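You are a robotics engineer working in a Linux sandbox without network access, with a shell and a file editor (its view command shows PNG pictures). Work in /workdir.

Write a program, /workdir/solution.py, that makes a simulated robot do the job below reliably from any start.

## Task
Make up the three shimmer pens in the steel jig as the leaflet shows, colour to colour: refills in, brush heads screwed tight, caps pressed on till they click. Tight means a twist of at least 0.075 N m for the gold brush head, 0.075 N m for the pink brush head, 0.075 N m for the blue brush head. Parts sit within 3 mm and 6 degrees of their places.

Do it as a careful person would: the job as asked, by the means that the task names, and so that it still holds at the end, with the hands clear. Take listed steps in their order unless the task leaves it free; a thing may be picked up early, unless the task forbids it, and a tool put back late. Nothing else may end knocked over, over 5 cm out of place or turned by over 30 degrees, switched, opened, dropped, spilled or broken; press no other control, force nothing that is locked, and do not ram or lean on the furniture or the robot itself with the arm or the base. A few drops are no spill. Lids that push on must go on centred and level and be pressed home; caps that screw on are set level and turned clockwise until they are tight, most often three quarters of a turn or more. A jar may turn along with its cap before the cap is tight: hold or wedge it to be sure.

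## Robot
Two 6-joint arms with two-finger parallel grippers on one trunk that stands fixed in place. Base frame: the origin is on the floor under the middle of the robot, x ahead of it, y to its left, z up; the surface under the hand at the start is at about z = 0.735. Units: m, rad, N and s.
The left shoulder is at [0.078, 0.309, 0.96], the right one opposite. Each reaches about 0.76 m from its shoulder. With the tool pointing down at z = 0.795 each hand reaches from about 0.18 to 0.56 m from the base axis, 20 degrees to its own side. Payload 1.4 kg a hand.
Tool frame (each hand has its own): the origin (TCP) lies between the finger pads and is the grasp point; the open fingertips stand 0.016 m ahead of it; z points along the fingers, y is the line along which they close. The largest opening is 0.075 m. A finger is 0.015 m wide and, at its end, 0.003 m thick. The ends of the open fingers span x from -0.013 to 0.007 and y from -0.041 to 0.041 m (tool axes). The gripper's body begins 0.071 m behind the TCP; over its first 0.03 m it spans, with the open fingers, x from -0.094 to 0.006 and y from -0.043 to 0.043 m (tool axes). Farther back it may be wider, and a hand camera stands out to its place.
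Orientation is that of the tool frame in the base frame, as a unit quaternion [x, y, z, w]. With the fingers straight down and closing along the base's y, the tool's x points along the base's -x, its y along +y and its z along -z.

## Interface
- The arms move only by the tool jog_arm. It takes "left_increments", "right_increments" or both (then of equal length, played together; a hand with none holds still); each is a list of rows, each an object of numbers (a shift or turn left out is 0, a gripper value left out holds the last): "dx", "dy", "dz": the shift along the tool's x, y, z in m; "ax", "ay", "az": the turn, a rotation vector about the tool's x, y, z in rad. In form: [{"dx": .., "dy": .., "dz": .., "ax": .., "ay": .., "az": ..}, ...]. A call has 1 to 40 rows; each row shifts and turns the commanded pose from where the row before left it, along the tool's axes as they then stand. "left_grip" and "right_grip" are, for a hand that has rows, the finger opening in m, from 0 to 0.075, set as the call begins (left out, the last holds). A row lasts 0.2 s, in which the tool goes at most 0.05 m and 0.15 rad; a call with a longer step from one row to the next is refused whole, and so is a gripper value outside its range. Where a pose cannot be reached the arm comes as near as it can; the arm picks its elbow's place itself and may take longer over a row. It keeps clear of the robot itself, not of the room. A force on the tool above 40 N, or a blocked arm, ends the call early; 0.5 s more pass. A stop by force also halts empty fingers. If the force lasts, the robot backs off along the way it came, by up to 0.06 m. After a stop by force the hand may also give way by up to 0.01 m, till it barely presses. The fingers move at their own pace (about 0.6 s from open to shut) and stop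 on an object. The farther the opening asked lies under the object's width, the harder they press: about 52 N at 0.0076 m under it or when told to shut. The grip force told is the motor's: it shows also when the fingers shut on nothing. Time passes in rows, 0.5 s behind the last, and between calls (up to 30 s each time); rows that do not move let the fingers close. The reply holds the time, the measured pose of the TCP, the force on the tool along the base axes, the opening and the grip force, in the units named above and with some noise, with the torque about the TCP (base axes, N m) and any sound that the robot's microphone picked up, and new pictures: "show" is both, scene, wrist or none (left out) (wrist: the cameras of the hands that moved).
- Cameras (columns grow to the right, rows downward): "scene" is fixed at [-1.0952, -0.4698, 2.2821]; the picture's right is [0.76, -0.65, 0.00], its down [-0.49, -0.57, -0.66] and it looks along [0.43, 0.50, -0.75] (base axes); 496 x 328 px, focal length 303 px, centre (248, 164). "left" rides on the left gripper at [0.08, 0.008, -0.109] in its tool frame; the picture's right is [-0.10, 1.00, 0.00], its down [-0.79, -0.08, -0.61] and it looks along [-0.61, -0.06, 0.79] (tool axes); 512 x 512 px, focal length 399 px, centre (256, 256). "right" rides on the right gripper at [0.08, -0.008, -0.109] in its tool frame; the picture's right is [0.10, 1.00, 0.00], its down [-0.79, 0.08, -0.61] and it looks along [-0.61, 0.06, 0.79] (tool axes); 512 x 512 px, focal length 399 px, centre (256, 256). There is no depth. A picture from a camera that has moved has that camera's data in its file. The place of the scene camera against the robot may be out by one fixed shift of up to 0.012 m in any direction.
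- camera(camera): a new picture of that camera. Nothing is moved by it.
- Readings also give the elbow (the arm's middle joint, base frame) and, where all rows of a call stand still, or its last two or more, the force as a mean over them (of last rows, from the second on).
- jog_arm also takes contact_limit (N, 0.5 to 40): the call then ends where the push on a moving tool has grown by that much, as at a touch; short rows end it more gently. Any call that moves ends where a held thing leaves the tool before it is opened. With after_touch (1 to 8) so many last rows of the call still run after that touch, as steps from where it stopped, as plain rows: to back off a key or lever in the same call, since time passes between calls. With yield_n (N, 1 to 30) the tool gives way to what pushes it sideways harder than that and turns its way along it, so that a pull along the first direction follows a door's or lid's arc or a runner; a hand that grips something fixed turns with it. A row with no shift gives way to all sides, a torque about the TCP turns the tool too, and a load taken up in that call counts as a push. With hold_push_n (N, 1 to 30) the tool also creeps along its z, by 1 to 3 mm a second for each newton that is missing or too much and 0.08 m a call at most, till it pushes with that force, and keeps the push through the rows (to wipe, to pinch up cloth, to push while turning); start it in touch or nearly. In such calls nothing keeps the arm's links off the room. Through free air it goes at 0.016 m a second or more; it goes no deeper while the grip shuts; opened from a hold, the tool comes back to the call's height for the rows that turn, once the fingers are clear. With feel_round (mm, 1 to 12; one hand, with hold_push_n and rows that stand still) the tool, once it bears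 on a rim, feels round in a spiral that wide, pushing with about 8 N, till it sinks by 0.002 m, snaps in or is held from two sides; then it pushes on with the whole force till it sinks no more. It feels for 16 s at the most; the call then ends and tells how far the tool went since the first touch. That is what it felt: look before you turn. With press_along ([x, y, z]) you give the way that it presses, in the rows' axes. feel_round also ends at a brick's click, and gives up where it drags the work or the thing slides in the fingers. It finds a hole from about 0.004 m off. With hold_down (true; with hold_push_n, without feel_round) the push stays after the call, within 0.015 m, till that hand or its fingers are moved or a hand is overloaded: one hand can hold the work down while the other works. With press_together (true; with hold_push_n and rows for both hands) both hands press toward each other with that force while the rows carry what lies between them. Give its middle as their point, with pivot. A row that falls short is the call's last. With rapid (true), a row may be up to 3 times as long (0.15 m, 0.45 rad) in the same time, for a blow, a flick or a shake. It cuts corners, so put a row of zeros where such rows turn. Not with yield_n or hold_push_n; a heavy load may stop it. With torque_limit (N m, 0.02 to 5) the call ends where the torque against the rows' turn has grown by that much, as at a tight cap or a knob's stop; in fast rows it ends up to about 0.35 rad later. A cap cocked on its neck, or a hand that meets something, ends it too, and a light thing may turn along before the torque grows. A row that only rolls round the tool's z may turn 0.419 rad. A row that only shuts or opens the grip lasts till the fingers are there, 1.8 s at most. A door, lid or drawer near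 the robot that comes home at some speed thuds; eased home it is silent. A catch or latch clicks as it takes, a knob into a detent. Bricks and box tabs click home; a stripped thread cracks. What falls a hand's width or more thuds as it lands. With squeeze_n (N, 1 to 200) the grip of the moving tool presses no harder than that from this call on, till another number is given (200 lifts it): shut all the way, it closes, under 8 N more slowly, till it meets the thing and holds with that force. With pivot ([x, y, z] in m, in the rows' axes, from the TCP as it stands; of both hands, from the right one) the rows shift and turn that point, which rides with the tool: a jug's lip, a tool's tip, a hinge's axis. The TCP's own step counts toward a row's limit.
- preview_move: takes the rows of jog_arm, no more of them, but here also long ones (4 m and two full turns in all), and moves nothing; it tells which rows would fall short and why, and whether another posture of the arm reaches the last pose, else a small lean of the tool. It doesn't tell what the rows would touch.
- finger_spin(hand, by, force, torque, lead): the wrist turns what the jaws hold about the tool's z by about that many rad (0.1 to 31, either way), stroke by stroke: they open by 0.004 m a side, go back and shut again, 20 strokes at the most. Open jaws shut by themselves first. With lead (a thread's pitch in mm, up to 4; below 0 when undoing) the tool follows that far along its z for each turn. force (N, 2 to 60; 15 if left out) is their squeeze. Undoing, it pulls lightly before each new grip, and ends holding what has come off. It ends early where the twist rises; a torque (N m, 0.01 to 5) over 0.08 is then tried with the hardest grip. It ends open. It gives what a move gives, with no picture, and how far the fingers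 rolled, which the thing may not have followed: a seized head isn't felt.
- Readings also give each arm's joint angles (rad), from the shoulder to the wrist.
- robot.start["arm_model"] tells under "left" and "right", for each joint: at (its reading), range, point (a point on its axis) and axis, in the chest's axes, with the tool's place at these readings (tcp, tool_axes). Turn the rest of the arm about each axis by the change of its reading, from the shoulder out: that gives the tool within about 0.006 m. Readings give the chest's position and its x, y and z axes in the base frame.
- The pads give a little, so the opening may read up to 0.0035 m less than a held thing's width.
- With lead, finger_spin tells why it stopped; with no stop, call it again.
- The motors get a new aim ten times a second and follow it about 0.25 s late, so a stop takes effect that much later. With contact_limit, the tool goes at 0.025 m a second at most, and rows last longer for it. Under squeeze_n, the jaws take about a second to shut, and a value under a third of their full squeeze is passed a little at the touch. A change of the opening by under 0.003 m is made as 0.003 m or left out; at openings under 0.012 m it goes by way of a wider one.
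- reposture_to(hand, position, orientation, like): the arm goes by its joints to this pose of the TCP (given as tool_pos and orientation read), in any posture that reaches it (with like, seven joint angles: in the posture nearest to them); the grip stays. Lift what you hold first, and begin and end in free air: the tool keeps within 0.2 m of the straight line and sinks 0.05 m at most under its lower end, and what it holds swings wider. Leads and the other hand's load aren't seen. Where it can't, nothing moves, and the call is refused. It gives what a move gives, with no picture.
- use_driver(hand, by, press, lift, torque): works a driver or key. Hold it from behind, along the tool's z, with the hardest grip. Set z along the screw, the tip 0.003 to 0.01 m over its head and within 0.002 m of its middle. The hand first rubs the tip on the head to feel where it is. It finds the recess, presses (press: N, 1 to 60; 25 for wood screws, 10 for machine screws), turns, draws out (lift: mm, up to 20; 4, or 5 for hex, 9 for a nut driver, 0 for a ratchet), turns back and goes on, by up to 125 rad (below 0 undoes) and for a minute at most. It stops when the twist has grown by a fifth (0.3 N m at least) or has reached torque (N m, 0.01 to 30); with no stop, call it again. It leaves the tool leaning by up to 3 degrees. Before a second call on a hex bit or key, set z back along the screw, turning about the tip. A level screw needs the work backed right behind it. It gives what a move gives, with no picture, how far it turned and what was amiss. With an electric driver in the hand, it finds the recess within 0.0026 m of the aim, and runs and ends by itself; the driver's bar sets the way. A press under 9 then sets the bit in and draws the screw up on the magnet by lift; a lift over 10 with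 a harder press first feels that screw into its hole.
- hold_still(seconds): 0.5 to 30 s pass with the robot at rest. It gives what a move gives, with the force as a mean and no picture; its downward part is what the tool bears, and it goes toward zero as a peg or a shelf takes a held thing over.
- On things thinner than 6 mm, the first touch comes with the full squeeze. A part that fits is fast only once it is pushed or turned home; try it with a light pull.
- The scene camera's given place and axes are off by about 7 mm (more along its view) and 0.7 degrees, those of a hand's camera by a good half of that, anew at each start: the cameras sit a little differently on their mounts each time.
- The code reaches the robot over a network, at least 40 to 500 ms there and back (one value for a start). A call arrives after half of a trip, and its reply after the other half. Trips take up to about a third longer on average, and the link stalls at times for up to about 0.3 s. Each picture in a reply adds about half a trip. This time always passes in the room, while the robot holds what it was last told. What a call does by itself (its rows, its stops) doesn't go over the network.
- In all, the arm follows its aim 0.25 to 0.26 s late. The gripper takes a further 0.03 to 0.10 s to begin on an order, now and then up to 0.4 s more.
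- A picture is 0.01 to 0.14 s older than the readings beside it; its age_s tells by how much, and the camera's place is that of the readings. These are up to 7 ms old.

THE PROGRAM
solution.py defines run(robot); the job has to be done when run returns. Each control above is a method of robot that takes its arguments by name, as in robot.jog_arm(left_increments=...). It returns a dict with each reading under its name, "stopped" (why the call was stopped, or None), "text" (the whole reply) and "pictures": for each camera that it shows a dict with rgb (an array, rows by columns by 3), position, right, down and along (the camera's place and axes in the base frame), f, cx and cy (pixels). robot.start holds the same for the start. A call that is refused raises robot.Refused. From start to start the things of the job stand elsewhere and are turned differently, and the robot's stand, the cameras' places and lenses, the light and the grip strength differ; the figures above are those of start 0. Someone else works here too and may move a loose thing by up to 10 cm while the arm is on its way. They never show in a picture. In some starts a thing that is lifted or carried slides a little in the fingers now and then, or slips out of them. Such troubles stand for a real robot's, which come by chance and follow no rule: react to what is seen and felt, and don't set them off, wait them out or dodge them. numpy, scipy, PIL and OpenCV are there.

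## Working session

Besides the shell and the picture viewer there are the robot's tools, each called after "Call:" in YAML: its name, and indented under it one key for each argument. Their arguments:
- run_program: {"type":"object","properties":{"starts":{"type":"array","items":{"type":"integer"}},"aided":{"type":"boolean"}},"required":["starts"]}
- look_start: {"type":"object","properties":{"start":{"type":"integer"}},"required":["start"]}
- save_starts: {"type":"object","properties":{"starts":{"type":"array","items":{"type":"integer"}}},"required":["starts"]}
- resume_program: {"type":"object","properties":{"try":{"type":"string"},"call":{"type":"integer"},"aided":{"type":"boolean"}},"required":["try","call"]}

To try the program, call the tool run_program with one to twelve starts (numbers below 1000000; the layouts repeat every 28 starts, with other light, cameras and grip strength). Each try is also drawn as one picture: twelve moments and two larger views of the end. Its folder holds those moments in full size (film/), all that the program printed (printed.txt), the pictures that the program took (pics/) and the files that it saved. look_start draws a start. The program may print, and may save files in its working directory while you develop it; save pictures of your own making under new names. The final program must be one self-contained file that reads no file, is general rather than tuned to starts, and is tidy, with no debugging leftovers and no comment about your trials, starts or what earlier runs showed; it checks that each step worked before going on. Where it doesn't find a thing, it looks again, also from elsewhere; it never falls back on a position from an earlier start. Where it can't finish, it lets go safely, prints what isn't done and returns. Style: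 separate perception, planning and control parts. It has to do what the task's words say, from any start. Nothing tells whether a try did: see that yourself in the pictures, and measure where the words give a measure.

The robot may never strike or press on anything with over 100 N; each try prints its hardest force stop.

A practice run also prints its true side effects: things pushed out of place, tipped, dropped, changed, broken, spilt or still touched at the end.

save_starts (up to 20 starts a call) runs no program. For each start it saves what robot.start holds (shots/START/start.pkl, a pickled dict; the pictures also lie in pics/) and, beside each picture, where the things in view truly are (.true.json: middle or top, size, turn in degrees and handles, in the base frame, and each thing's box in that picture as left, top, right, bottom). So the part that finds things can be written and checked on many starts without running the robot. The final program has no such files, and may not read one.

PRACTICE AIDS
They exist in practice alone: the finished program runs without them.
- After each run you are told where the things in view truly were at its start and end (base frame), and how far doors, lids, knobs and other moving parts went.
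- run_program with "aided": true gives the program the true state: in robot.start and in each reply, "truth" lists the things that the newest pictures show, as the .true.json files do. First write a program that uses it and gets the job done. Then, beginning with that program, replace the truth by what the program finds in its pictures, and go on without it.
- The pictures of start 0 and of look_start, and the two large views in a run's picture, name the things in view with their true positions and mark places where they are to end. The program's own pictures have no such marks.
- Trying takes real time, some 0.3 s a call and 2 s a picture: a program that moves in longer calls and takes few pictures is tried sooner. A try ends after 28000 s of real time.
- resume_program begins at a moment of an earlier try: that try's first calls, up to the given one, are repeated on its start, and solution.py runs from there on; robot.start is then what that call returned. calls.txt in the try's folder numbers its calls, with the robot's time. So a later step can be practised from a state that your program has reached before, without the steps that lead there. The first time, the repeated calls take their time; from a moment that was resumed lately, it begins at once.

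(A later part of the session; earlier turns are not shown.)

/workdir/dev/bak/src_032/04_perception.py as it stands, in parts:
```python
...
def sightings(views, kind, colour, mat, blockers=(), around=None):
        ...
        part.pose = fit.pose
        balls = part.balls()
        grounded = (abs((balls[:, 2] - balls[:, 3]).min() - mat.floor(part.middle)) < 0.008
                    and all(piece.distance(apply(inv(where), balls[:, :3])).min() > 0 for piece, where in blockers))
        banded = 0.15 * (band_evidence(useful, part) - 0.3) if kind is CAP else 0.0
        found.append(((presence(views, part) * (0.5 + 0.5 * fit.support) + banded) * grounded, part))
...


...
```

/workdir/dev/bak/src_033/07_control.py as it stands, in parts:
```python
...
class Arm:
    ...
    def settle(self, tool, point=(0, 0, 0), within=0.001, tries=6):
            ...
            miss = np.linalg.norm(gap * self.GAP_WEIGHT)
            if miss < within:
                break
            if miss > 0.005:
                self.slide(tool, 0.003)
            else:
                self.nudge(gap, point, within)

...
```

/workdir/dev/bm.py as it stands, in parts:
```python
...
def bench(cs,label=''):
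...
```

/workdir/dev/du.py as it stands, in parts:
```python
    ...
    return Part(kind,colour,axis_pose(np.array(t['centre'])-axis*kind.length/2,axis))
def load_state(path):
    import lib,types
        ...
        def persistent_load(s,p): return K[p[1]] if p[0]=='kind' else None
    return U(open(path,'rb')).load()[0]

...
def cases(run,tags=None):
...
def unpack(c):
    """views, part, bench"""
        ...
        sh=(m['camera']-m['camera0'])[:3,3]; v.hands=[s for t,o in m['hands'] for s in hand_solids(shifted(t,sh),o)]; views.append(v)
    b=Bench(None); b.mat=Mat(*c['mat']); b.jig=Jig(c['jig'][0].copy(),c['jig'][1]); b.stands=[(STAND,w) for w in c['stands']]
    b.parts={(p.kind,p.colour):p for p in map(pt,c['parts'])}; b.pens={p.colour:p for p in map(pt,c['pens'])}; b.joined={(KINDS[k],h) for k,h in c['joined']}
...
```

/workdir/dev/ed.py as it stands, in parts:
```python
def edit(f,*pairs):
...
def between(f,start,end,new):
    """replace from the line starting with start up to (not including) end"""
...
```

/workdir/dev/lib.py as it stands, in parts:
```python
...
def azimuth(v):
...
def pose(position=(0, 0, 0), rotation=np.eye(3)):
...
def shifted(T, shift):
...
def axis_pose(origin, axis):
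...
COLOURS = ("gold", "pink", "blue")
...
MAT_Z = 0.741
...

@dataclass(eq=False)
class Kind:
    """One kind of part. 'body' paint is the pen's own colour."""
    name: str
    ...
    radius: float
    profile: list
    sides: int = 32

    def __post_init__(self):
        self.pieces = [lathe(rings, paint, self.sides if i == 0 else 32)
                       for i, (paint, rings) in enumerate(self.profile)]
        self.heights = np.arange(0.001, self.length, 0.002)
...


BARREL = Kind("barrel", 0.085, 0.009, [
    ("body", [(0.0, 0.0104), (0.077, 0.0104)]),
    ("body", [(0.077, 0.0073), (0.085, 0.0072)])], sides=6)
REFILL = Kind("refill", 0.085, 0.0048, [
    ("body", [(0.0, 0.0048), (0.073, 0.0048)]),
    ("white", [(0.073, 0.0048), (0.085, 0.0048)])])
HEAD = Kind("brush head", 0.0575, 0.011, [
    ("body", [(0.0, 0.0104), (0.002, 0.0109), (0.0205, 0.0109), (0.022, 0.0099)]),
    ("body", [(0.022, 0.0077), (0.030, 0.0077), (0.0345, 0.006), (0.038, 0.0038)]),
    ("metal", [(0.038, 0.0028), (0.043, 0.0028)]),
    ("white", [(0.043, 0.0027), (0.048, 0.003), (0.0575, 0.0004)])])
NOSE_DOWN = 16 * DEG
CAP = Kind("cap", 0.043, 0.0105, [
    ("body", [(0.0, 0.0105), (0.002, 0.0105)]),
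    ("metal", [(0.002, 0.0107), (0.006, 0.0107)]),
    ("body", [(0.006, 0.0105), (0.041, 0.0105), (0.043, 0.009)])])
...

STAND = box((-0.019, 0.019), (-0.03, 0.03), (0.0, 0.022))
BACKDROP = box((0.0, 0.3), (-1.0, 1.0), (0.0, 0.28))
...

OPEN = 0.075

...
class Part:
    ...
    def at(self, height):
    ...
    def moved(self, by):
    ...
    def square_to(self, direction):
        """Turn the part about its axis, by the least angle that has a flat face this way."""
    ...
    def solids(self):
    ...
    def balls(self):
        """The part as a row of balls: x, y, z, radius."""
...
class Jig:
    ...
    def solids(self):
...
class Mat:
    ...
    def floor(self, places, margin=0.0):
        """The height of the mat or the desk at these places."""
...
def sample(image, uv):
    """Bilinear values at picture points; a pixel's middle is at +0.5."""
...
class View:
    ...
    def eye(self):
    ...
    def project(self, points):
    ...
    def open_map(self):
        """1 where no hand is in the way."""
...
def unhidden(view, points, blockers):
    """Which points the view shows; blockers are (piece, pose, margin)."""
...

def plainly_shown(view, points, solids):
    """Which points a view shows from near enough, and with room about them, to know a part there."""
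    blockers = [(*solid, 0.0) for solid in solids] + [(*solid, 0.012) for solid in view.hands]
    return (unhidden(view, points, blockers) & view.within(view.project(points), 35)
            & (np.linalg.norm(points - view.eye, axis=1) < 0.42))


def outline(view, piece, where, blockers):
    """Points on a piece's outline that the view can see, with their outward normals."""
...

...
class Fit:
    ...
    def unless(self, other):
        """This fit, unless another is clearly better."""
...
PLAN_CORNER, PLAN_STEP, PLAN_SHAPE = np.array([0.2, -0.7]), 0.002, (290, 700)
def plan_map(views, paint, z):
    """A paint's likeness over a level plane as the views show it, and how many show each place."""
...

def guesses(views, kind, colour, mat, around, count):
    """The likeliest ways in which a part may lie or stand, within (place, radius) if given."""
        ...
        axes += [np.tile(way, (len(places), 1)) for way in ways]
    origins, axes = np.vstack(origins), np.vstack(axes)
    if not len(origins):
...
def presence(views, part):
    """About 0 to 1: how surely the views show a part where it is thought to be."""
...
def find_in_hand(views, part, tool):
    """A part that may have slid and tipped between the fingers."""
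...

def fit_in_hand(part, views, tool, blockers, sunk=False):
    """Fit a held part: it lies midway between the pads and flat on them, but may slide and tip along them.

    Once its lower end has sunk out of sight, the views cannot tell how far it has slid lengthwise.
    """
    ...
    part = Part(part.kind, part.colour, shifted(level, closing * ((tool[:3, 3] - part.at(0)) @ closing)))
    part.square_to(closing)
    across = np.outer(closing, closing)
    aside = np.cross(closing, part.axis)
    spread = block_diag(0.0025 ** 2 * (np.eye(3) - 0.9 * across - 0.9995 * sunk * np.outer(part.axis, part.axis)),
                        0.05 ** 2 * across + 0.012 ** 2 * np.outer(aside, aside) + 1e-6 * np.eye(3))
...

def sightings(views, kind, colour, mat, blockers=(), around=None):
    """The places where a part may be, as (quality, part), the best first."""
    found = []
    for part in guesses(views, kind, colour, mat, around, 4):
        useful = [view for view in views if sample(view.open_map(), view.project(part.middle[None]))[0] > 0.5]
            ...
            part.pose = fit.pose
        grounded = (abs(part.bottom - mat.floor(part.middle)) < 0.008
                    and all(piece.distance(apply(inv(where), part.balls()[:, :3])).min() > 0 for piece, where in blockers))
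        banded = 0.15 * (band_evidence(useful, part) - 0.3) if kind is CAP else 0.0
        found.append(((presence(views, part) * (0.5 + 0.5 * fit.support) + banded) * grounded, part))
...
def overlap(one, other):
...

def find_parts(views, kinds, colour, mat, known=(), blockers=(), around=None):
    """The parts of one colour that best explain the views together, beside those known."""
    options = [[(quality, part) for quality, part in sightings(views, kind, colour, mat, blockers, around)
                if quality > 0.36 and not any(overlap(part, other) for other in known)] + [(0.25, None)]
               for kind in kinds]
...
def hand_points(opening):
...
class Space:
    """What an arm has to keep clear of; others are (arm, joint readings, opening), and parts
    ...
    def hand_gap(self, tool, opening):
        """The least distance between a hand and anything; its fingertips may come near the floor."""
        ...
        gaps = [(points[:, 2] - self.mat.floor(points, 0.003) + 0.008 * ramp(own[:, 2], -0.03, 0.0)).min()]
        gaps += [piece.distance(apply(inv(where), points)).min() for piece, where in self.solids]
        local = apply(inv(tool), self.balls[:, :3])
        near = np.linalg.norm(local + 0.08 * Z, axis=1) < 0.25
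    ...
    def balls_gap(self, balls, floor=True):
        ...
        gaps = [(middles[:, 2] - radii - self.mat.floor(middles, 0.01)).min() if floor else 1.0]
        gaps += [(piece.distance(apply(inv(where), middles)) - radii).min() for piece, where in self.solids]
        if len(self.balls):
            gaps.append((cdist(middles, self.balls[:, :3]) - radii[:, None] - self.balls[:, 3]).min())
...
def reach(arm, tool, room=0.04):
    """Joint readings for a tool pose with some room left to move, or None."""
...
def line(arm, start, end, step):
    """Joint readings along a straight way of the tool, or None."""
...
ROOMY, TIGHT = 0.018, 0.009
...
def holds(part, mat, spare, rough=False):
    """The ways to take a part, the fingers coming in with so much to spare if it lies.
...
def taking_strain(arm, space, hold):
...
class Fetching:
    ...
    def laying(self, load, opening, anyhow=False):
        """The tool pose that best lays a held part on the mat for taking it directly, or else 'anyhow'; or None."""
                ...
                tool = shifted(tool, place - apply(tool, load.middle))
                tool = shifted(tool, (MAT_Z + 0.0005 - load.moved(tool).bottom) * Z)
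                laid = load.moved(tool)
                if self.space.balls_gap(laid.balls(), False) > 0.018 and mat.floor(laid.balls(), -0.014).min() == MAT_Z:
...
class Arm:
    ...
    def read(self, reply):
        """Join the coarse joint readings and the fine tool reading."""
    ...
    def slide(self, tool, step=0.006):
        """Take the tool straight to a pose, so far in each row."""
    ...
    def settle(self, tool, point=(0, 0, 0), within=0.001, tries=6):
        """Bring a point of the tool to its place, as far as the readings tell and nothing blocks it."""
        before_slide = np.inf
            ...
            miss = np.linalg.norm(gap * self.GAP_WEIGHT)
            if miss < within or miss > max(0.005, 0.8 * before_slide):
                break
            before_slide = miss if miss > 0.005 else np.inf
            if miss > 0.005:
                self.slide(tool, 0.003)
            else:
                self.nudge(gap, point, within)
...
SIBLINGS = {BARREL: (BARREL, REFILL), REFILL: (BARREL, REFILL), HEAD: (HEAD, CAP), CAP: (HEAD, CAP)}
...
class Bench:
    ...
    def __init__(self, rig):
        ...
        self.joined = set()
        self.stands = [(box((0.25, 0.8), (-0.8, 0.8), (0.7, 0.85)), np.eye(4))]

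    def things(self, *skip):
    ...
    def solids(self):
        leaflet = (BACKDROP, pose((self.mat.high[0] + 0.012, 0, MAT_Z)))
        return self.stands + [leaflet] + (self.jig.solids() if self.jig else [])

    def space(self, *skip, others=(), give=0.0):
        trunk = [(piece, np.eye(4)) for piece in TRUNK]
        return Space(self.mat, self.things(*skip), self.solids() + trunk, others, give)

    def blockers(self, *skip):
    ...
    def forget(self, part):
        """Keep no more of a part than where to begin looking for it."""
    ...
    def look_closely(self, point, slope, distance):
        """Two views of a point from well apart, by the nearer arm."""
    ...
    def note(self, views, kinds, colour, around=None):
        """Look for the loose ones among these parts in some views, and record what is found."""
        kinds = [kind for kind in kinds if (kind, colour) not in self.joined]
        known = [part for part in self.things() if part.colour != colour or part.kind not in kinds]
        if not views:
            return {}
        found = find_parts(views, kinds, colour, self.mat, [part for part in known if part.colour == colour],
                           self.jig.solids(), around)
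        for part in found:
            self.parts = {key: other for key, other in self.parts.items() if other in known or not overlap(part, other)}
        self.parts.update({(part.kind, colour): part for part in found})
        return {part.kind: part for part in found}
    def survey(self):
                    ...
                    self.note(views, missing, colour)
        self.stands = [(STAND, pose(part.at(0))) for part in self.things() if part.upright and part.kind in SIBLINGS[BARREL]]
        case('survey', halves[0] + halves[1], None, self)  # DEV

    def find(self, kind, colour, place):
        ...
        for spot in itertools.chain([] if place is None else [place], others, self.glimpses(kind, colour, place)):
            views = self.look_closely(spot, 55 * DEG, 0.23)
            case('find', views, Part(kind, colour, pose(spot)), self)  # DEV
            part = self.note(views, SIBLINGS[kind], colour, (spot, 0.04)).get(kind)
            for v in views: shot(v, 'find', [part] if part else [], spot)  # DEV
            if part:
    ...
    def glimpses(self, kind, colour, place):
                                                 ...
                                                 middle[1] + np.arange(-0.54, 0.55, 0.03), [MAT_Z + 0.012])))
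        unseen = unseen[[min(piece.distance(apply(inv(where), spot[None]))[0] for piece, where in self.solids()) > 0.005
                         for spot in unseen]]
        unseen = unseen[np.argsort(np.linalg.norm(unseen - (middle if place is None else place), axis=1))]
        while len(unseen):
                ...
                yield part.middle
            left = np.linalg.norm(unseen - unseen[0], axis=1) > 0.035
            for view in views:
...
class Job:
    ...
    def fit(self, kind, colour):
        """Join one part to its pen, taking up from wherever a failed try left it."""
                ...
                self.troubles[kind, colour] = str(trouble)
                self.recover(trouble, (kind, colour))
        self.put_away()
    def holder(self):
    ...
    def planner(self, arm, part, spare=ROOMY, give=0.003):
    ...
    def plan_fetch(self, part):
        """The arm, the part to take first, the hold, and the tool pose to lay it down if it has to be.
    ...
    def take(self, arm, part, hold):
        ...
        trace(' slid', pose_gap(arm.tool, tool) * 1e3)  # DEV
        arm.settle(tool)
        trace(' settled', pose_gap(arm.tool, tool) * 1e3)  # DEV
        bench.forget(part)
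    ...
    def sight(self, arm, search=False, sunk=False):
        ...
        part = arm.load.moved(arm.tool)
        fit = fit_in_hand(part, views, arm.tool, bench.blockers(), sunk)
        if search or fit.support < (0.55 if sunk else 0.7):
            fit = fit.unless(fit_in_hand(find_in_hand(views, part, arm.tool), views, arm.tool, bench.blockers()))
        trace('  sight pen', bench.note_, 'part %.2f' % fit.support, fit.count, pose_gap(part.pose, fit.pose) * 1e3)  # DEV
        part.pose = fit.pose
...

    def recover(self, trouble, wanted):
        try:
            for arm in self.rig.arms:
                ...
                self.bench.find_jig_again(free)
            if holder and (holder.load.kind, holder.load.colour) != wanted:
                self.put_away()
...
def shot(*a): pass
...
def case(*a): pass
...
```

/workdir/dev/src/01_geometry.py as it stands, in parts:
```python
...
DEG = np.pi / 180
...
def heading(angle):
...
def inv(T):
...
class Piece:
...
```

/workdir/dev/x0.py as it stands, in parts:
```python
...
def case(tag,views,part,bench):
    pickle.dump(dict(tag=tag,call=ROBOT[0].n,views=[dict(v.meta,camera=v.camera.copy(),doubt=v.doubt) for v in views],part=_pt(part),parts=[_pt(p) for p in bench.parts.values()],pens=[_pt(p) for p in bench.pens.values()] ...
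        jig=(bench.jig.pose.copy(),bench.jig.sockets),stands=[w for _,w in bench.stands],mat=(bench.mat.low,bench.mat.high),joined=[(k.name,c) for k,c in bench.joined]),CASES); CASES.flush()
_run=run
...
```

```bash
cd /workdir/dev; cat > t55.py <<'E'
from du import *
c=[c for c in cases('/workdir/runs/037_start3',('find',)) if c['call']==361][0]; V,part,b=unpack(c)
c2=[c for c in cases('/workdir/runs/037_start9',('find',)) if c['call']==157][0]; V2,part2,b2=unpack(c2)
tiles=[]
for views,bb in ((V,b),(V2,b2)):
    y0=bb.jig.pose[1,3]
    for z,x in ((0.757,0.47),(0.763,0.57)):
        xs=np.arange(x+0.04,x-0.04,-0.0004); ys=np.arange(y0+0.33,y0+0.11,-0.0004)
        P=np.dstack([*np.meshgrid(xs+bb.jig.pose[0,3]-0.505,ys,indexing='ij'),np.full((len(xs),len(ys)),z)])
        v=views[0]; im=np.clip(sample(v.rgb,v.project(P)),0,255).astype('u1')[...,::-1].copy()
        for k in range(0,201,25): cv2.line(im,(0,k),(14,k),(0,255,255),1)
        for k in range(0,551,25): cv2.line(im,(k,0),(k,8),(0,255,255),1)
        tiles.append(im[:200,:550])
cv2.imwrite('/tmp/v.jpg',np.vstack([np.hstack(tiles[:2]),np.hstack(tiles[2:])]))
E
python t55.py
```

```text
(no output)
```

View /tmp/v.jpg

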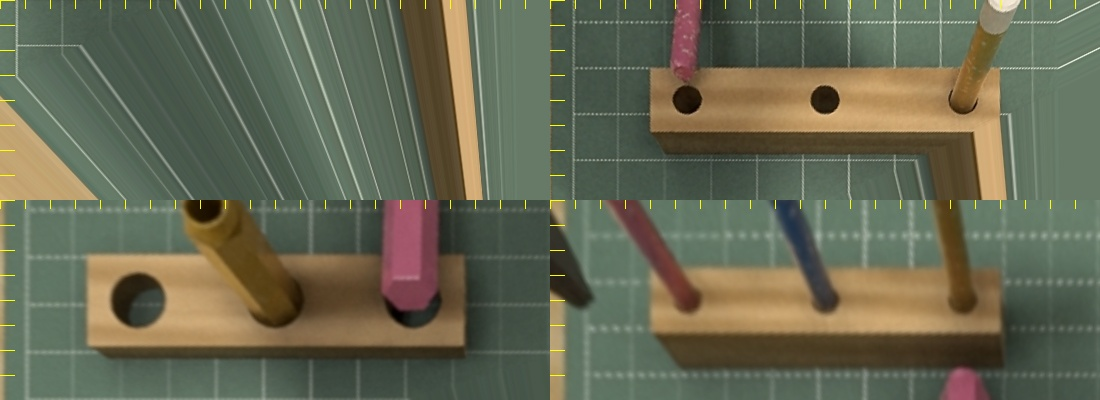

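```bash
cd /workdir/dev; cat > /tmp/e.py <<'E'
from ed import *
between('02',"STAND = box(","OPEN = 0.075",'''# A rack's reach beyond the feet of its parts in x and y, and its height.
RACKS = {BARREL: (0.0185, 0.0205, 0.016), REFILL: (0.013, 0.015, 0.022)}
BACKDROP = box((0.0, 0.3), (-1.0, 1.0), (0.0, 0.28))
TRUNK = box((-0.15, 0.155), (-0.42, 0.42), (0.7, 1.05))

''')
edit('08',("""        trunk = [(piece, np.eye(4)) for piece in TRUNK]
        return Space(self.mat, self.things(*skip), self.solids() + trunk, others, give)
""","""        return Space(self.mat, self.things(*skip), self.solids() + [(TRUNK, np.eye(4))], others, give)
"""),
("        self.stands = [(box((0.25, 0.8)","        self.racks = [(box((0.25, 0.8)"),
("        return self.stands + [leaflet]","        return self.racks + [leaflet]"),
("        self.stands = [(STAND, pose(part.at(0))) for part in self.things() if part.upright and part.kind in SIBLINGS[BARREL]]\n",
"""        self.racks = [rack for kind in RACKS for rack in racks_under([part for part in self.things() if part.kind is kind])]
"""),
("""                           self.jig.solids(), around)
""","""                           self.jig.solids(), around, self.jig.solids() + self.racks if around else [])
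"""))
edit('02',('''@dataclass
class Jig:''','''def racks_under(parts):
    """The solid of the rack in which some parts of one kind stand: a list of one or none."""
    feet = np.array([part.at(0) for part in parts if part.upright])
    if not len(feet):
        return []
    x, y, height = RACKS[parts[0].kind]
    low, high = feet.min(axis=0), feet.max(axis=0)
    return [(box((low[0] - x, high[0] + x), (low[1] - y, high[1] + y), (MAT_Z, MAT_Z + height)), np.eye(4))]


@dataclass
class Jig:'''))
between('04',"def guesses(","    origins, axes = np.vstack(origins), np.vstack(axes)",'''def postures(kind, props):
    """How a part may rest on the floor, on a prop, or with one end on each: the height of its
    anchor, its possible axes, and for a prop the solid and how near to it the anchor has to be."""
    def sloping(*pitches):
        yaws = np.arange(0, 360, 10 if kind.length > 0.06 else 15) * DEG
        return [heading(yaw) * np.cos(pitch) + np.sin(pitch) * Z for pitch in pitches for yaw in yaws]

    lying = sloping(0.0, -NOSE_DOWN) if kind is HEAD else sloping(0.0)
    yield kind.radius, lying, None, np.inf
    yield kind.anchor, [Z, -Z][:1 + (kind is CAP)], None, np.inf
    for prop in props:
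        level = apply(prop[1], prop[0].points)[:, 2].max() - MAT_Z
        yield level + kind.radius, lying, prop, 0.005
        yield level + kind.anchor, [Z, -Z], prop, 0.001
        for share in (1.0, 0.7) if kind.length > 0.06 else ():
            pitch = np.arcsin(level / (share * kind.length))
            yield kind.radius + level / share / 2, sloping(pitch, -pitch), prop, kind.length / 2


def guesses(views, kind, colour, mat, props, around, count):
    """The likeliest ways in which a part may lie or stand, within (place, radius) if given."""
    origins, axes = [], []
    for height, ways, prop, near in postures(kind, props):
        thin = 1 + (len(ways) > 2)
        cells = np.argwhere(plan_map(views, colour, MAT_Z + height)[0][::thin, ::thin] > 0.45) * thin
        places = PLAN_CORNER + PLAN_STEP * cells
        places = np.c_[places, mat.floor(places)][places[:, 0] < mat.high[0]]
        if around:
            places = places[np.linalg.norm((places - around[0])[:, :2], axis=1) < around[1]]
        if prop:
            places = places[distance_to([prop], places + 0.005 * Z) < near]
        origins += [places + height * Z - kind.anchor * way for way in ways]
        axes += [np.tile(way, (len(places), 1)) for way in ways]
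''')
edit('02',("""    profile: list
    sides: int = 32
""","""    profile: list
    sides: int = 32
    anchor: float = None
"""),("""    def __post_init__(self):
""","""    def __post_init__(self):
        self.anchor = self.anchor or self.length / 2
"""),("""(0.0575, 0.0004)])])""","""(0.0575, 0.0004)])], anchor=0.013)"""),
("""'body' paint is the pen's own colour.""","""'body' paint is the pen's own colour; the anchor is a height at which it is stout."""))
edit('04',("def sightings(views, kind, colour, mat, blockers=(), around=None):","def sightings(views, kind, colour, mat, blockers, around, props):"),
("guesses(views, kind, colour, mat, around, 4)","guesses(views, kind, colour, mat, props, around, 4)"),
("""        grounded = (abs(part.bottom - mat.floor(part.middle)) < 0.008
                    and all(piece.distance(apply(inv(where), part.balls()[:, :3])).min() > 0 for piece, where in blockers))
""","""        balls = part.balls()
        propped = (distance_to(props, balls[:, :3]) - balls[:, 3]).min() < 0.005
        grounded = (propped or abs(part.bottom - mat.floor(part.middle)) < 0.008) and distance_to(blockers, balls[:, :3]).min() > 0
"""),
("def find_parts(views, kinds, colour, mat, known=(), blockers=(), around=None):","def find_parts(views, kinds, colour, mat, known, blockers, around, props):"),
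("sightings(views, kind, colour, mat, blockers, around)\n","sightings(views, kind, colour, mat, blockers, around, props)\n"),
("def fit_in_hand(part, views, tool, blockers, sunk=False):","def fit_in_hand(part, views, tool, opening, blockers, sunk=False):"),
("it lies midway between the pads and flat on them, but may slide and tip along them.\n\n","it lies midway between the pads and along them, but may slide and tip there.\n\n    The opening tells whether a barrel is held by its flats or by its corners.\n"),
("    part.square_to(closing)\n    across = np.outer(closing, closing)\n    aside = np.cross(closing, part.axis)\n",
 "    across, aside = np.outer(closing, closing), np.cross(closing, part.axis)\n    part.square_to(closing if opening < 2 * part.kind.radius + 0.001 else aside)\n"))
between('04',"def plainly_shown(","def outline(",'''def plainly_shown(view, points, solids):
    """Which points a view shows from near enough, and with room about them, to know a part there."""
    roomy = sample(cv2.erode(view.open_map(), np.ones((45, 45), np.uint8)), view.project(points)) > 0.5
    return (roomy & unhidden(view, points, [(*solid, 0.0) for solid in solids])
            & (np.linalg.norm(points - view.eye, axis=1) < 0.42))


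''')
edit('08',("""        unseen = unseen[[min(piece.distance(apply(inv(where), spot[None]))[0] for piece, where in self.solids()) > 0.005
                         for spot in unseen]]
""","""        unseen = unseen[distance_to(self.solids(), unseen) > 0.005]
"""),("np.linalg.norm(unseen - unseen[0], axis=1) > 0.035","np.linalg.norm(unseen - unseen[0], axis=1) > 0.05"))
edit('05',("        gaps += [piece.distance(apply(inv(where), points)).min() for piece, where in self.solids]\n","        gaps.append(distance_to(self.solids, points).min())\n"),
("        gaps += [(piece.distance(apply(inv(where), middles)) - radii).min() for piece, where in self.solids]\n","        gaps.append((distance_to(self.solids, middles) - radii).min())\n"))
edit('09',("fit_in_hand(part, views, arm.tool, bench.blockers(), sunk)","fit_in_hand(part, views, arm.tool, arm.opening, bench.blockers(), sunk)"),
("            fit = fit.unless(fit_in_hand(find_in_hand(views, part, arm.tool), views, arm.tool, bench.blockers()))\n",
 "            slid = find_in_hand(views, part, arm.tool)\n            fit = fit.unless(fit_in_hand(slid, views, arm.tool, arm.opening, bench.blockers()))\n"),
("        arm.settle(tool)\n        trace(' settled'","        arm.settle(tool, within=0.001 if part.upright else 0.0015, tries=10)\n        trace(' settled'"),
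("self.recover(trouble, (kind, colour))","self.recover(trouble, keep=None if attempt % 2 else (kind, colour))"),
("    def recover(self, trouble, wanted):\n",'''    def recover(self, trouble, keep):
        """Get ready for another try; a held part is laid down unless it is the one to keep."""
'''),("(holder.load.kind, holder.load.colour) != wanted","(holder.load.kind, holder.load.colour) != keep"))
edit('07',("""            if miss < within or miss > max(0.005, 0.8 * before_slide):
                break
            before_slide = miss if miss > 0.005 else np.inf
            if miss > 0.005:
                self.slide(tool, 0.003)
""","""            if miss < within:
                break
            if 0.005 < miss < 0.8 * before_slide:
                before_slide = miss
                self.slide(tool, 0.003)
"""),('''as far as the readings tell and nothing blocks it."""''','''as far as the readings tell: by slides while they help, then by nudges."""'''))
edit('/workdir/dev/x0.py',("stands=[w for _,w in bench.stands]","racks=[p.points for p,w in bench.racks]"))
edit('/workdir/dev/du.py',("b.stands=[(STAND,w) for w in c['stands']]","b.racks=old_racks([w[:3,3] for w in c['stands']]) if 'stands' in c else [(Piece(p),np.eye(4)) for p in c['racks']]"),
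("def load_state(path):","""def old_racks(feet):
    return [r for k,near in ((BARREL,True),(REFILL,False)) for r in racks_under([Part(k,'gold',pose(f)) for f in feet if (f[0]<np.mean([g[0] for g in feet]))==near])]
def load_state(path):"""),
("    return U(open(path,'rb')).load()[0]","    job=U(open(path,'rb')).load()[0]\n    if hasattr(job.bench,'stands'): job.bench.racks=old_racks([w[:3,3] for _,w in job.bench.stands])\n    return job"))
E
PYTHONPATH=. python /tmp/e.py; sed -n 85,141p src/01_geometry.py
```

```text
    R = rot(vector)
    return pose(about + R @ (T[:3, 3] - about), R @ T[:3, :3])


def swing(a, b):
    """The least rotation vector that turns direction a into direction b."""
    normal = np.cross(a, b)
    return unit(normal) * np.arctan2(np.linalg.norm(normal), a @ b)


def blend(A, B, share):
    turn = rotvec(A[:3, :3].T @ B[:3, :3])
    return pose(A[:3, 3] + share * (B[:3, 3] - A[:3, 3]), A[:3, :3] @ rot(share * turn))


def axis_pose(origin, axis):
    return pose(origin, rot(swing(Z, unit(axis))))


def tool_axes(bearing, lean):
    """Fingers closing level and leaning from straight down toward a bearing.

    A positive lean takes the hand camera under the fingers, a negative one over them.
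    """
    return rot(bearing * Z) @ rot(-lean * Y) @ np.diag([-1.0, 1.0, -1.0])


class Piece:
    """A convex piece of a thing, with the paint that it shows."""

    def __init__(self, points, paint=None):
        self.points = np.asarray(points, float)
        self.paint = paint
        self.planes = np.unique(ConvexHull(self.points).equations.round(6), axis=0)

    def distance(self, points):
        """A lower bound of each point's distance, below zero inside."""
        return (points @ self.planes[:, :3].T + self.planes[:, 3]).max(axis=-1)

    def hides(self, eye, points, grow=0.0):
        """Which points lie in or behind the piece, seen from an eye outside it."""
        start = self.planes[:, :3] @ eye + self.planes[:, 3] - grow
        rate = (points - eye) @ self.planes[:, :3].T
        share = -start / np.where(np.abs(rate) < 1e-12, 1e-12, rate)
        enter = np.where(rate < 0, share, 0.0).max(axis=1)
        leave = np.where(rate >= 0, share, 1.0).min(axis=1)
        return (enter < np.minimum(leave, 1.0)) & (start.max() > 0)


def box(xs, ys, zs, paint=None):
    return Piece([(x, y, z) for x in xs for y in ys for z in zs], paint)


def lathe(profile, paint=None, sides=32):
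    """A piece turned about z from (height, radius) pairs."""
    angles = np.arange(sides) * 2 * np.pi / sides
    return Piece([r * heading(a) + z * Z for z, r in profile for a in angles], paint)
```

```bash
cd /workdir/dev; cat > /tmp/e.py <<'E'
from ed import *
edit('01',("def box(xs, ys, zs, paint=None):",'''def distance_to(solids, points):
    """Each point's distance to the nearest of some solids, given as (piece, pose)."""
    distances = [piece.distance(apply(inv(where), points)) for piece, where in solids]
    return np.min(distances + [np.full(len(points), np.inf)], axis=0)


def box(xs, ys, zs, paint=None):'''))
E
PYTHONPATH=. python /tmp/e.py; cd ..; dev/build.sh --final; cd dev; cat > t56.py <<'E'
from du import *
import time,lib
for s,call,kind,colour in ((3,361,REFILL,'pink'),(3,377,REFILL,'pink'),(9,157,BARREL,'pink'),(20,164,BARREL,'blue'),(11,406,REFILL,'gold'),(11,430,REFILL,'gold')):
    run=f'/workdir/runs/037_start{s}'; c=[c for c in cases(run,('find',)) if c['call']==call][0]; V,spot,b=unpack(c); t=time.time()
    part=b.note(V,SIBLINGS[kind],colour,(spot.at(0),0.04)).get(kind)
    print(s,call,part and (part.middle*1e3,part.axis,'%.2f'%presence(V,part)),'%.1fs'%(time.time()-t))
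    if not part: continue
    job=load_state(run+'/state_survey.pkl'); b.rig=job.rig; job.bench=b; t=time.time()
    try: arm,target,hold,laying=job.plan_fetch(part); print('   ',arm.side,'D%.0f'%(hold.lean/DEG) if laying is None else 'relay',target,'%.1fs'%(time.time()-t))
    except Trouble as e:
        print('   NONE')
        for arm in job.rig.arms:
            P=job.planner(arm,part,TIGHT); H=list(holds(part,b.mat,TIGHT,True)); R=[h for h in H if reach(arm,h.tool,0.05) is not None]
            g=[P.space.hand_gap(h.tool,h.opening) for h in R]; ok=[h for h in R if taking_strain(arm,P.space,h)<np.inf]
            print('    ',arm.side,len(H),'reach',len(R),'best gaps',np.sort(g)[-3:]*1e3,'ok',len(ok),'load gap',[round(P.space.balls_gap(h.load.moved(h.tool).balls(),False)*1e3,1) for h in ok[:5]])
E
OMP_NUM_THREADS=1 python t56.py
```

```text
3 361 (array([589.79, 304.88, 761.98]), array([-0.96,  0.  ,  0.29]), '0.75') 0.8s
   NONE
     left 1518 reach 383 best gaps [12.33 12.33 12.8 ] ok 89 load gap [np.float64(0.0), np.float64(0.0), np.float64(0.0), np.float64(0.0), np.float64(0.0)]
     right 1518 reach 0 best gaps [] ok 0 load gap []
3 377 (array([608.96, 304.73, 755.96]), array([ 0.95, -0.  , -0.3 ]), '0.93') 0.7s
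   NONE
     left 1518 reach 336 best gaps [14.91 14.91 15.19] ok 98 load gap [np.float64(9.4), np.float64(9.4), np.float64(9.4), np.float64(9.4), np.float64(9.4)]
     right 1518 reach 0 best gaps [] ok 0 load gap []
9 157 (array([511.61, 235.1 , 759.86]), array([ 0.95,  0.02, -0.31]), '0.98') 2.0s
    left relay pink barrel 5.7s
20 164 (array([506.74, -89.64, 750.3 ]), array([ 0.94, -0.35, -0.01]), '0.91') 3.0s
   NONE
     left 1518 reach 181 best gaps [0.5  1.42 6.98] ok 1 load gap [np.float64(-19.9)]
     right 1518 reach 554 best gaps [10.52 10.52 10.52] ok 28 load gap [np.float64(-19.9), np.float64(-19.9), np.float64(-19.9), np.float64(-19.9), np.float64(-19.9)]
11 406 None 0.6s
11 430 None 0.6s
```

```bash
cd /workdir/dev; cat > t57.py <<'E'
from du import *
import time,lib
run='/workdir/runs/037_start11'; c=[c for c in cases(run,('find',)) if c['call']==430][0]; V,spot,b=unpack(c)
props=b.jig.solids()+b.racks
G=guesses(V,REFILL,'gold',b.mat,props,(spot.at(0),0.068),4); print([(g.middle*1e3,g.axis,presence(V,g)) for g in G])
print([(round(q,2),p.middle*1e3,p.axis) for q,p in sightings(V,REFILL,'gold',b.mat,b.jig.solids(),(spot.at(0),0.068),props)])
print('pen',b.pens['gold'].at(0)*1e3, b.jig.pose[:3,3]*1e3)
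run='/workdir/runs/037_start3'; c=[c for c in cases(run,('find',)) if c['call']==377][0]; V,spot,b=unpack(c)
part=b.note(V,[REFILL],'pink',(spot.at(0),0.04))[REFILL]
job=load_state(run+'/state_survey.pkl'); b.rig=job.rig; job.bench=b; arm=job.rig.left; P=job.planner(arm,part,TIGHT)
H=sorted([(taking_strain(arm,P.space,h),i,h) for i,h in enumerate(holds(part,b.mat,TIGHT,True))])[:40:5]
for c,_,h in H: print('%.2f'%c,h.load.axis,h.load.middle*1e3,P.laying(h.load,h.opening,True) is not None)
print(P.placing)
E
OMP_NUM_THREADS=1 python t57.py
```

```text
[(array([512.  , 130.  , 813.61]), array([0., 0., 1.]), np.float64(0.6672662777635537)), (array([538. , 138. , 783.5]), array([0., 0., 1.]), np.float64(0.5598438389902449)), (array([504.  , 150.  , 898.61]), array([0., 0., 1.]), np.float64(0.01170597266863432)), (array([530.  , 152.  , 813.61]), array([0., 0., 1.]), np.float64(0.4402869672150911))]
[(np.float64(0.43), array([530.31, 151.92, 812.83]), array([-0.  ,  0.01,  1.  ])), (np.float64(0.4), array([513.44, 129.3 , 814.52]), array([0., 0., 1.])), (np.float64(0.0), array([540.56, 135.88, 782.99]), array([-0.02, -0.04,  1.  ])), (np.float64(0.0), array([504.  , 150.  , 898.61]), array([0., 0., 1.]))]
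pen [509.92 129.82 748.91] [510.05  69.76 771.04]
0.27 [-0.75  0.    0.66] [-1.88  0.   10.65] False
1.20 [-0.54  0.    0.84] [-1.35  0.   11.1 ] False
1.46 [-0.65  0.    0.76] [-1.63  0.   10.9 ] False
1.53 [-0.65  0.    0.76] [16.61  0.   -6.38] False
1.65 [-0.6  0.   0.8] [-1.49  0.   11.01] False
2.24 [-0.87  0.    0.49] [-23.97   0.    22.48] False
2.48 [-0.7   0.    0.71] [-1.76  0.   10.78] False
2.64 [-0.65  0.    0.76] [16.61  0.   -6.38] False
{}
```

```bash
cd /workdir/dev; cat > /tmp/e.py <<'E'
from ed import *
edit('05',("                tool = shifted(tool, (MAT_Z + 0.0005 - load.moved(tool).bottom) * Z)\n",
"""                lowest = min(load.moved(tool).bottom, apply(tool, hand_points(opening))[:, 2].min() - 0.001)
                tool = shifted(tool, (MAT_Z + 0.0005 - lowest) * Z)
"""))
edit('08',("""        for part in found:
            self.parts = {key: other for key, other in self.parts.items() if other in known or not overlap(part, other)}
""","""        for other in list(self.parts.values()):
            if any(overlap(part, other) for part in found):
                self.forget(other)
"""),
("""        known = [part for part in self.things() if part.colour != colour or part.kind not in kinds]
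        if not views:
            return {}
        found = find_parts(views, kinds, colour, self.mat, [part for part in known if part.colour == colour],
                           self.jig.solids(), around, self.jig.solids() + self.racks if around else [])
""","""        known = [part for part in self.things() if part.colour == colour and part.kind not in kinds]
        props = self.jig.solids() + self.racks if around else []
        found = find_parts(views, kinds, colour, self.mat, known, self.jig.solids(), around, props) if views else []
"""),
("""            views = self.look_closely(spot, 55 * DEG, 0.23)
            case('find'""","""            spot = np.r_[spot[:2], min(spot[2], MAT_Z + 0.04)]
            views = self.look_closely(spot, 55 * DEG, 0.23)
            case('find'"""),
("colour, (spot, 0.04)).get(kind)\n            for v in views: shot(v, 'find'","colour, (spot, max(0.04, 0.8 * kind.length))).get(kind)\n            for v in views: shot(v, 'find'"))
E
PYTHONPATH=. python /tmp/e.py; cd ..; dev/build.sh --final; cd dev; sed -i 's/(spot.at(0),0.04)/(spot.at(0),0.068)/' t56.py; OMP_NUM_THREADS=1 python t56.py;  OMP_NUM_THREADS=1 python t48.py
```

```text
3 361 (array([602.93, 304.84, 757.92]), array([ 0.95, -0.01, -0.3 ]), '0.74') 0.5s
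    left relay pink refill 4.2s
3 377 (array([608.96, 304.73, 755.96]), array([ 0.95, -0.  , -0.3 ]), '0.93') 0.6s
    left relay pink refill 4.6s
9 157 (array([511.92, 235.08, 759.5 ]), array([ 0.95,  0.02, -0.3 ]), '0.98') 1.9s
    left relay pink barrel 4.3s
20 164 (array([506.74, -89.64, 750.3 ]), array([ 0.94, -0.35, -0.01]), '0.91') 1.3s
    right relay blue barrel 3.3s
11 406 None 0.6s
11 430 (array([530.31, 151.92, 812.83]), array([-0.  ,  0.01,  1.  ]), '0.46') 0.8s
    left D15 gold refill 2.3s
13 blue barrel lean 26 (array([416.  , 332.  , 771.21]), array([0.14, 0.83, 0.53])) 1.0s
13 gold refill lean 20 (array([416.  , 312.  , 770.41]), array([-0.16,  0.77,  0.61])) 2.4s
13 gold barrel lean 10 (array([416.  , 312.  , 778.85]), array([-0.15, -0.65,  0.74])) 0.7s
13 barrel gold ['lR 2s', 'lR 2s', 'lR 8s', 'lR 6s', 'lR 3s', 'lR 3s']
13 barrel blue ['lR 1s', 'lR 7s', 'lR 2s', 'lR 2s', 'lR 3s', 'lR 2s']
13 refill gold ['lR 7s', 'lR 2s', 'lR 2s', 'NONE(610,270,-90) 4s', 'lR 3s', 'NONE(615,136,115) 4s']
13 refill blue ['lR 5s', 'lD58 1s', 'lR 6s', 'lR 3s', 'rD58 1s', 'lR 6s']
10 blue barrel lean 49 (array([396.  , 152.  , 757.33]), array([-0.15, -0.98,  0.15])) 0.3s
10 gold refill lean 35 (array([396.  , 132.  , 761.77]), array([-0.18, -0.9 ,  0.39])) 1.4s
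10 gold barrel lean 30 (array([396.  , 152.  , 768.88]), array([-0.13, -0.87,  0.47])) 0.6s
10 barrel gold ['lR 5s', 'rR 3s', 'NONE(615,174,-125) 3s', 'rR 2s', 'lR 6s', 'rR 3s']
10 barrel blue ['NONE(608,84,-86) 4s', 'rR 2s', 'rR 2s', 'rR 10s', 'rR 2s', 'rR 3s']
10 refill gold ['NONE(610,48,-161) 3s', 'rR 5s', 'rR 3s', 'rR 6s', 'lR 5s', 'NONE(592,104,124) 3s']
10 refill blue ['NONE(619,26,66) 2s', 'lR 1s', 'rR 2s', 'NONE(615,136,115) 2s', 'rD58 0s', 'NONE(590,89,-31) 3s']
```

```bash
cd /workdir/dev; cat > t58.py <<'E'
from du import *
import time,re
rng=np.random.default_rng(int(sys.argv[1])); bad=0; N=0
for s in sys.argv[2:]:
    run=f'/workdir/runs/033_start{s}'; names=re.findall(r'CHECKPOINT (\w+)',open(run+'/trace.txt').read())
    for k,name in ((HEAD,names[6]),(CAP,names[9])):
        job=load_state(f'{run}/state_{name}.pkl'); b=job.bench; y0=b.jig.pose[1,3]; x0=b.jig.pose[0,3]; res=[]
        for i in range(14):
            c=COLOURS[i%3]; old=b.parts.get((k,c))
            if old is None: continue
            while True:
                p=old.middle+rng.uniform(0.05,0.1)*heading(rng.uniform(0,6.3)); p[2]=b.mat.floor(p)+k.radius; ax=heading(rng.uniform(0,6.3))
                part=Part(k,c,axis_pose(p-ax*k.anchor,ax))
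                if b.space(old).balls_gap(part.balls(),False)>0.005 and p[0]<b.mat.high[0]-0.02: break
            b.parts[k,c]=part; t=time.time(); N+=1
            try: job.plan_fetch(part)
            except Trouble: bad+=1; res.append('(%.0f,%.0f,%.0f)'%((p[0]-x0+0.505)*1e3,(p[1]-y0)*1e3,azimuth(ax)/DEG))
            b.parts[k,c]=old
        print(s,'y0 %.2f'%y0,k.name,res,flush=True)
print(bad,N)
E
export OMP_NUM_THREADS=1; timeout 560 python t58.py 1 28 29 30 42 48 49 > /tmp/a.txt & timeout 560 python t58.py 2 50 51 52 53 54 55 > /tmp/b.txt; wait; cat /tmp/a.txt /tmp/b.txt
```

```text
28 y0 -0.07 brush head []
28 y0 -0.07 cap []
29 y0 -0.03 brush head []
29 y0 -0.03 cap []
50 y0 -0.07 brush head []
50 y0 -0.07 cap ['(696,-172,-138)']
51 y0 0.03 brush head []
51 y0 0.03 cap []
52 y0 -0.07 brush head []
52 y0 -0.07 cap []
53 y0 0.07 brush head []
53 y0 0.07 cap ['(693,-95,-19)', '(669,-118,76)']
54 y0 0.03 brush head []
54 y0 0.03 cap []
55 y0 -0.01 brush head []
55 y0 -0.01 cap ['(697,-154,-112)']
4 168
```

```bash
cd /workdir && ls dev dev/src dev/bak && cat dev/build.sh && wc -l dev/src/* solution.py
```

```text
dev:
__pycache__
bak
bm.py
build.sh
clean.py
du.py
e1.py
e10.py
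e11.py
e12.py
e2.py
e3.py
e4.py
e5.py
e50.py
e51.py
e52.py
e6.py
e7.py
e8.py
e9.py
ed.py
grid.py
kin.py
lib.py
lib0.py
mont.py
off.pkl
ortho.py
paints.pkl
plot.py
src
sum.sh
t1.py
t10.py
t11.py
t12.py
t13.py
t14.py
t15.py
t16.py
t17.py
t18.py
t19.py
t2.py
t20.py
t21.py
t22.py
t23.py
t24.py
t25.py
t26.py
t27.py
t3.py
t30.py
t31.py
t32.py
t33.py
t34.py
t35.py
t36.py
t37.py
t38.py
t39.py
t4.py
t40.py
t41.py
t42.py
t43.py
t44.py
t45.py
t46.py
t47.py
t48.py
t5.py
t50.py
t51.py
t52.py
t53.py
t54.py
t55.py
t56.py
t57.py
t58.py
t6.py
t7.py
t8.py
t9.py
x0.py
x1.py
x1h.py
x2.py
x3.py
x3h.py
x4h.py
x5h.py

dev/bak:
src_032
src_033

dev/src:
01_geometry.py
02_things.py
03_kinematics.py
04_perception.py
05_planning.py
07_control.py
08_bench.py
09_job.py
#!/bin/bash
# build.sh [--final] [experiment.py ...]
cd /workdir
python3 - "$@" <<'P'
import sys,glob
final='--final' in sys.argv
parts=[open(f).read().strip('\n') for f in sorted(glob.glob('dev/src/*.py'))]
src='\n\n\n'.join(parts)+'\n'
clean=''.join(l for l in src.splitlines(True) if not l.rstrip().endswith('# DEV'))
open('dev/lib.py','w').write(src+'\ndef trace(*a): pass\ndef shot(*a): pass\ndef mark(*a): pass\ndef case(*a): pass\ndef logview(*a): pass\n')
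open('dev/clean.py','w').write(clean)
open('solution.py','w').write(clean if final else '\n\n\n'.join([src]+[open(f).read() for f in sys.argv[1:]]))
P
python3 -m py_compile solution.py dev/clean.py
   147 dev/src/01_geometry.py
   213 dev/src/02_things.py
   179 dev/src/03_kinematics.py
   649 dev/src/04_perception.py
   413 dev/src/05_planning.py
   213 dev/src/07_control.py
   295 dev/src/08_bench.py
   431 dev/src/09_job.py
  2512 solution.py
  5052 total
```

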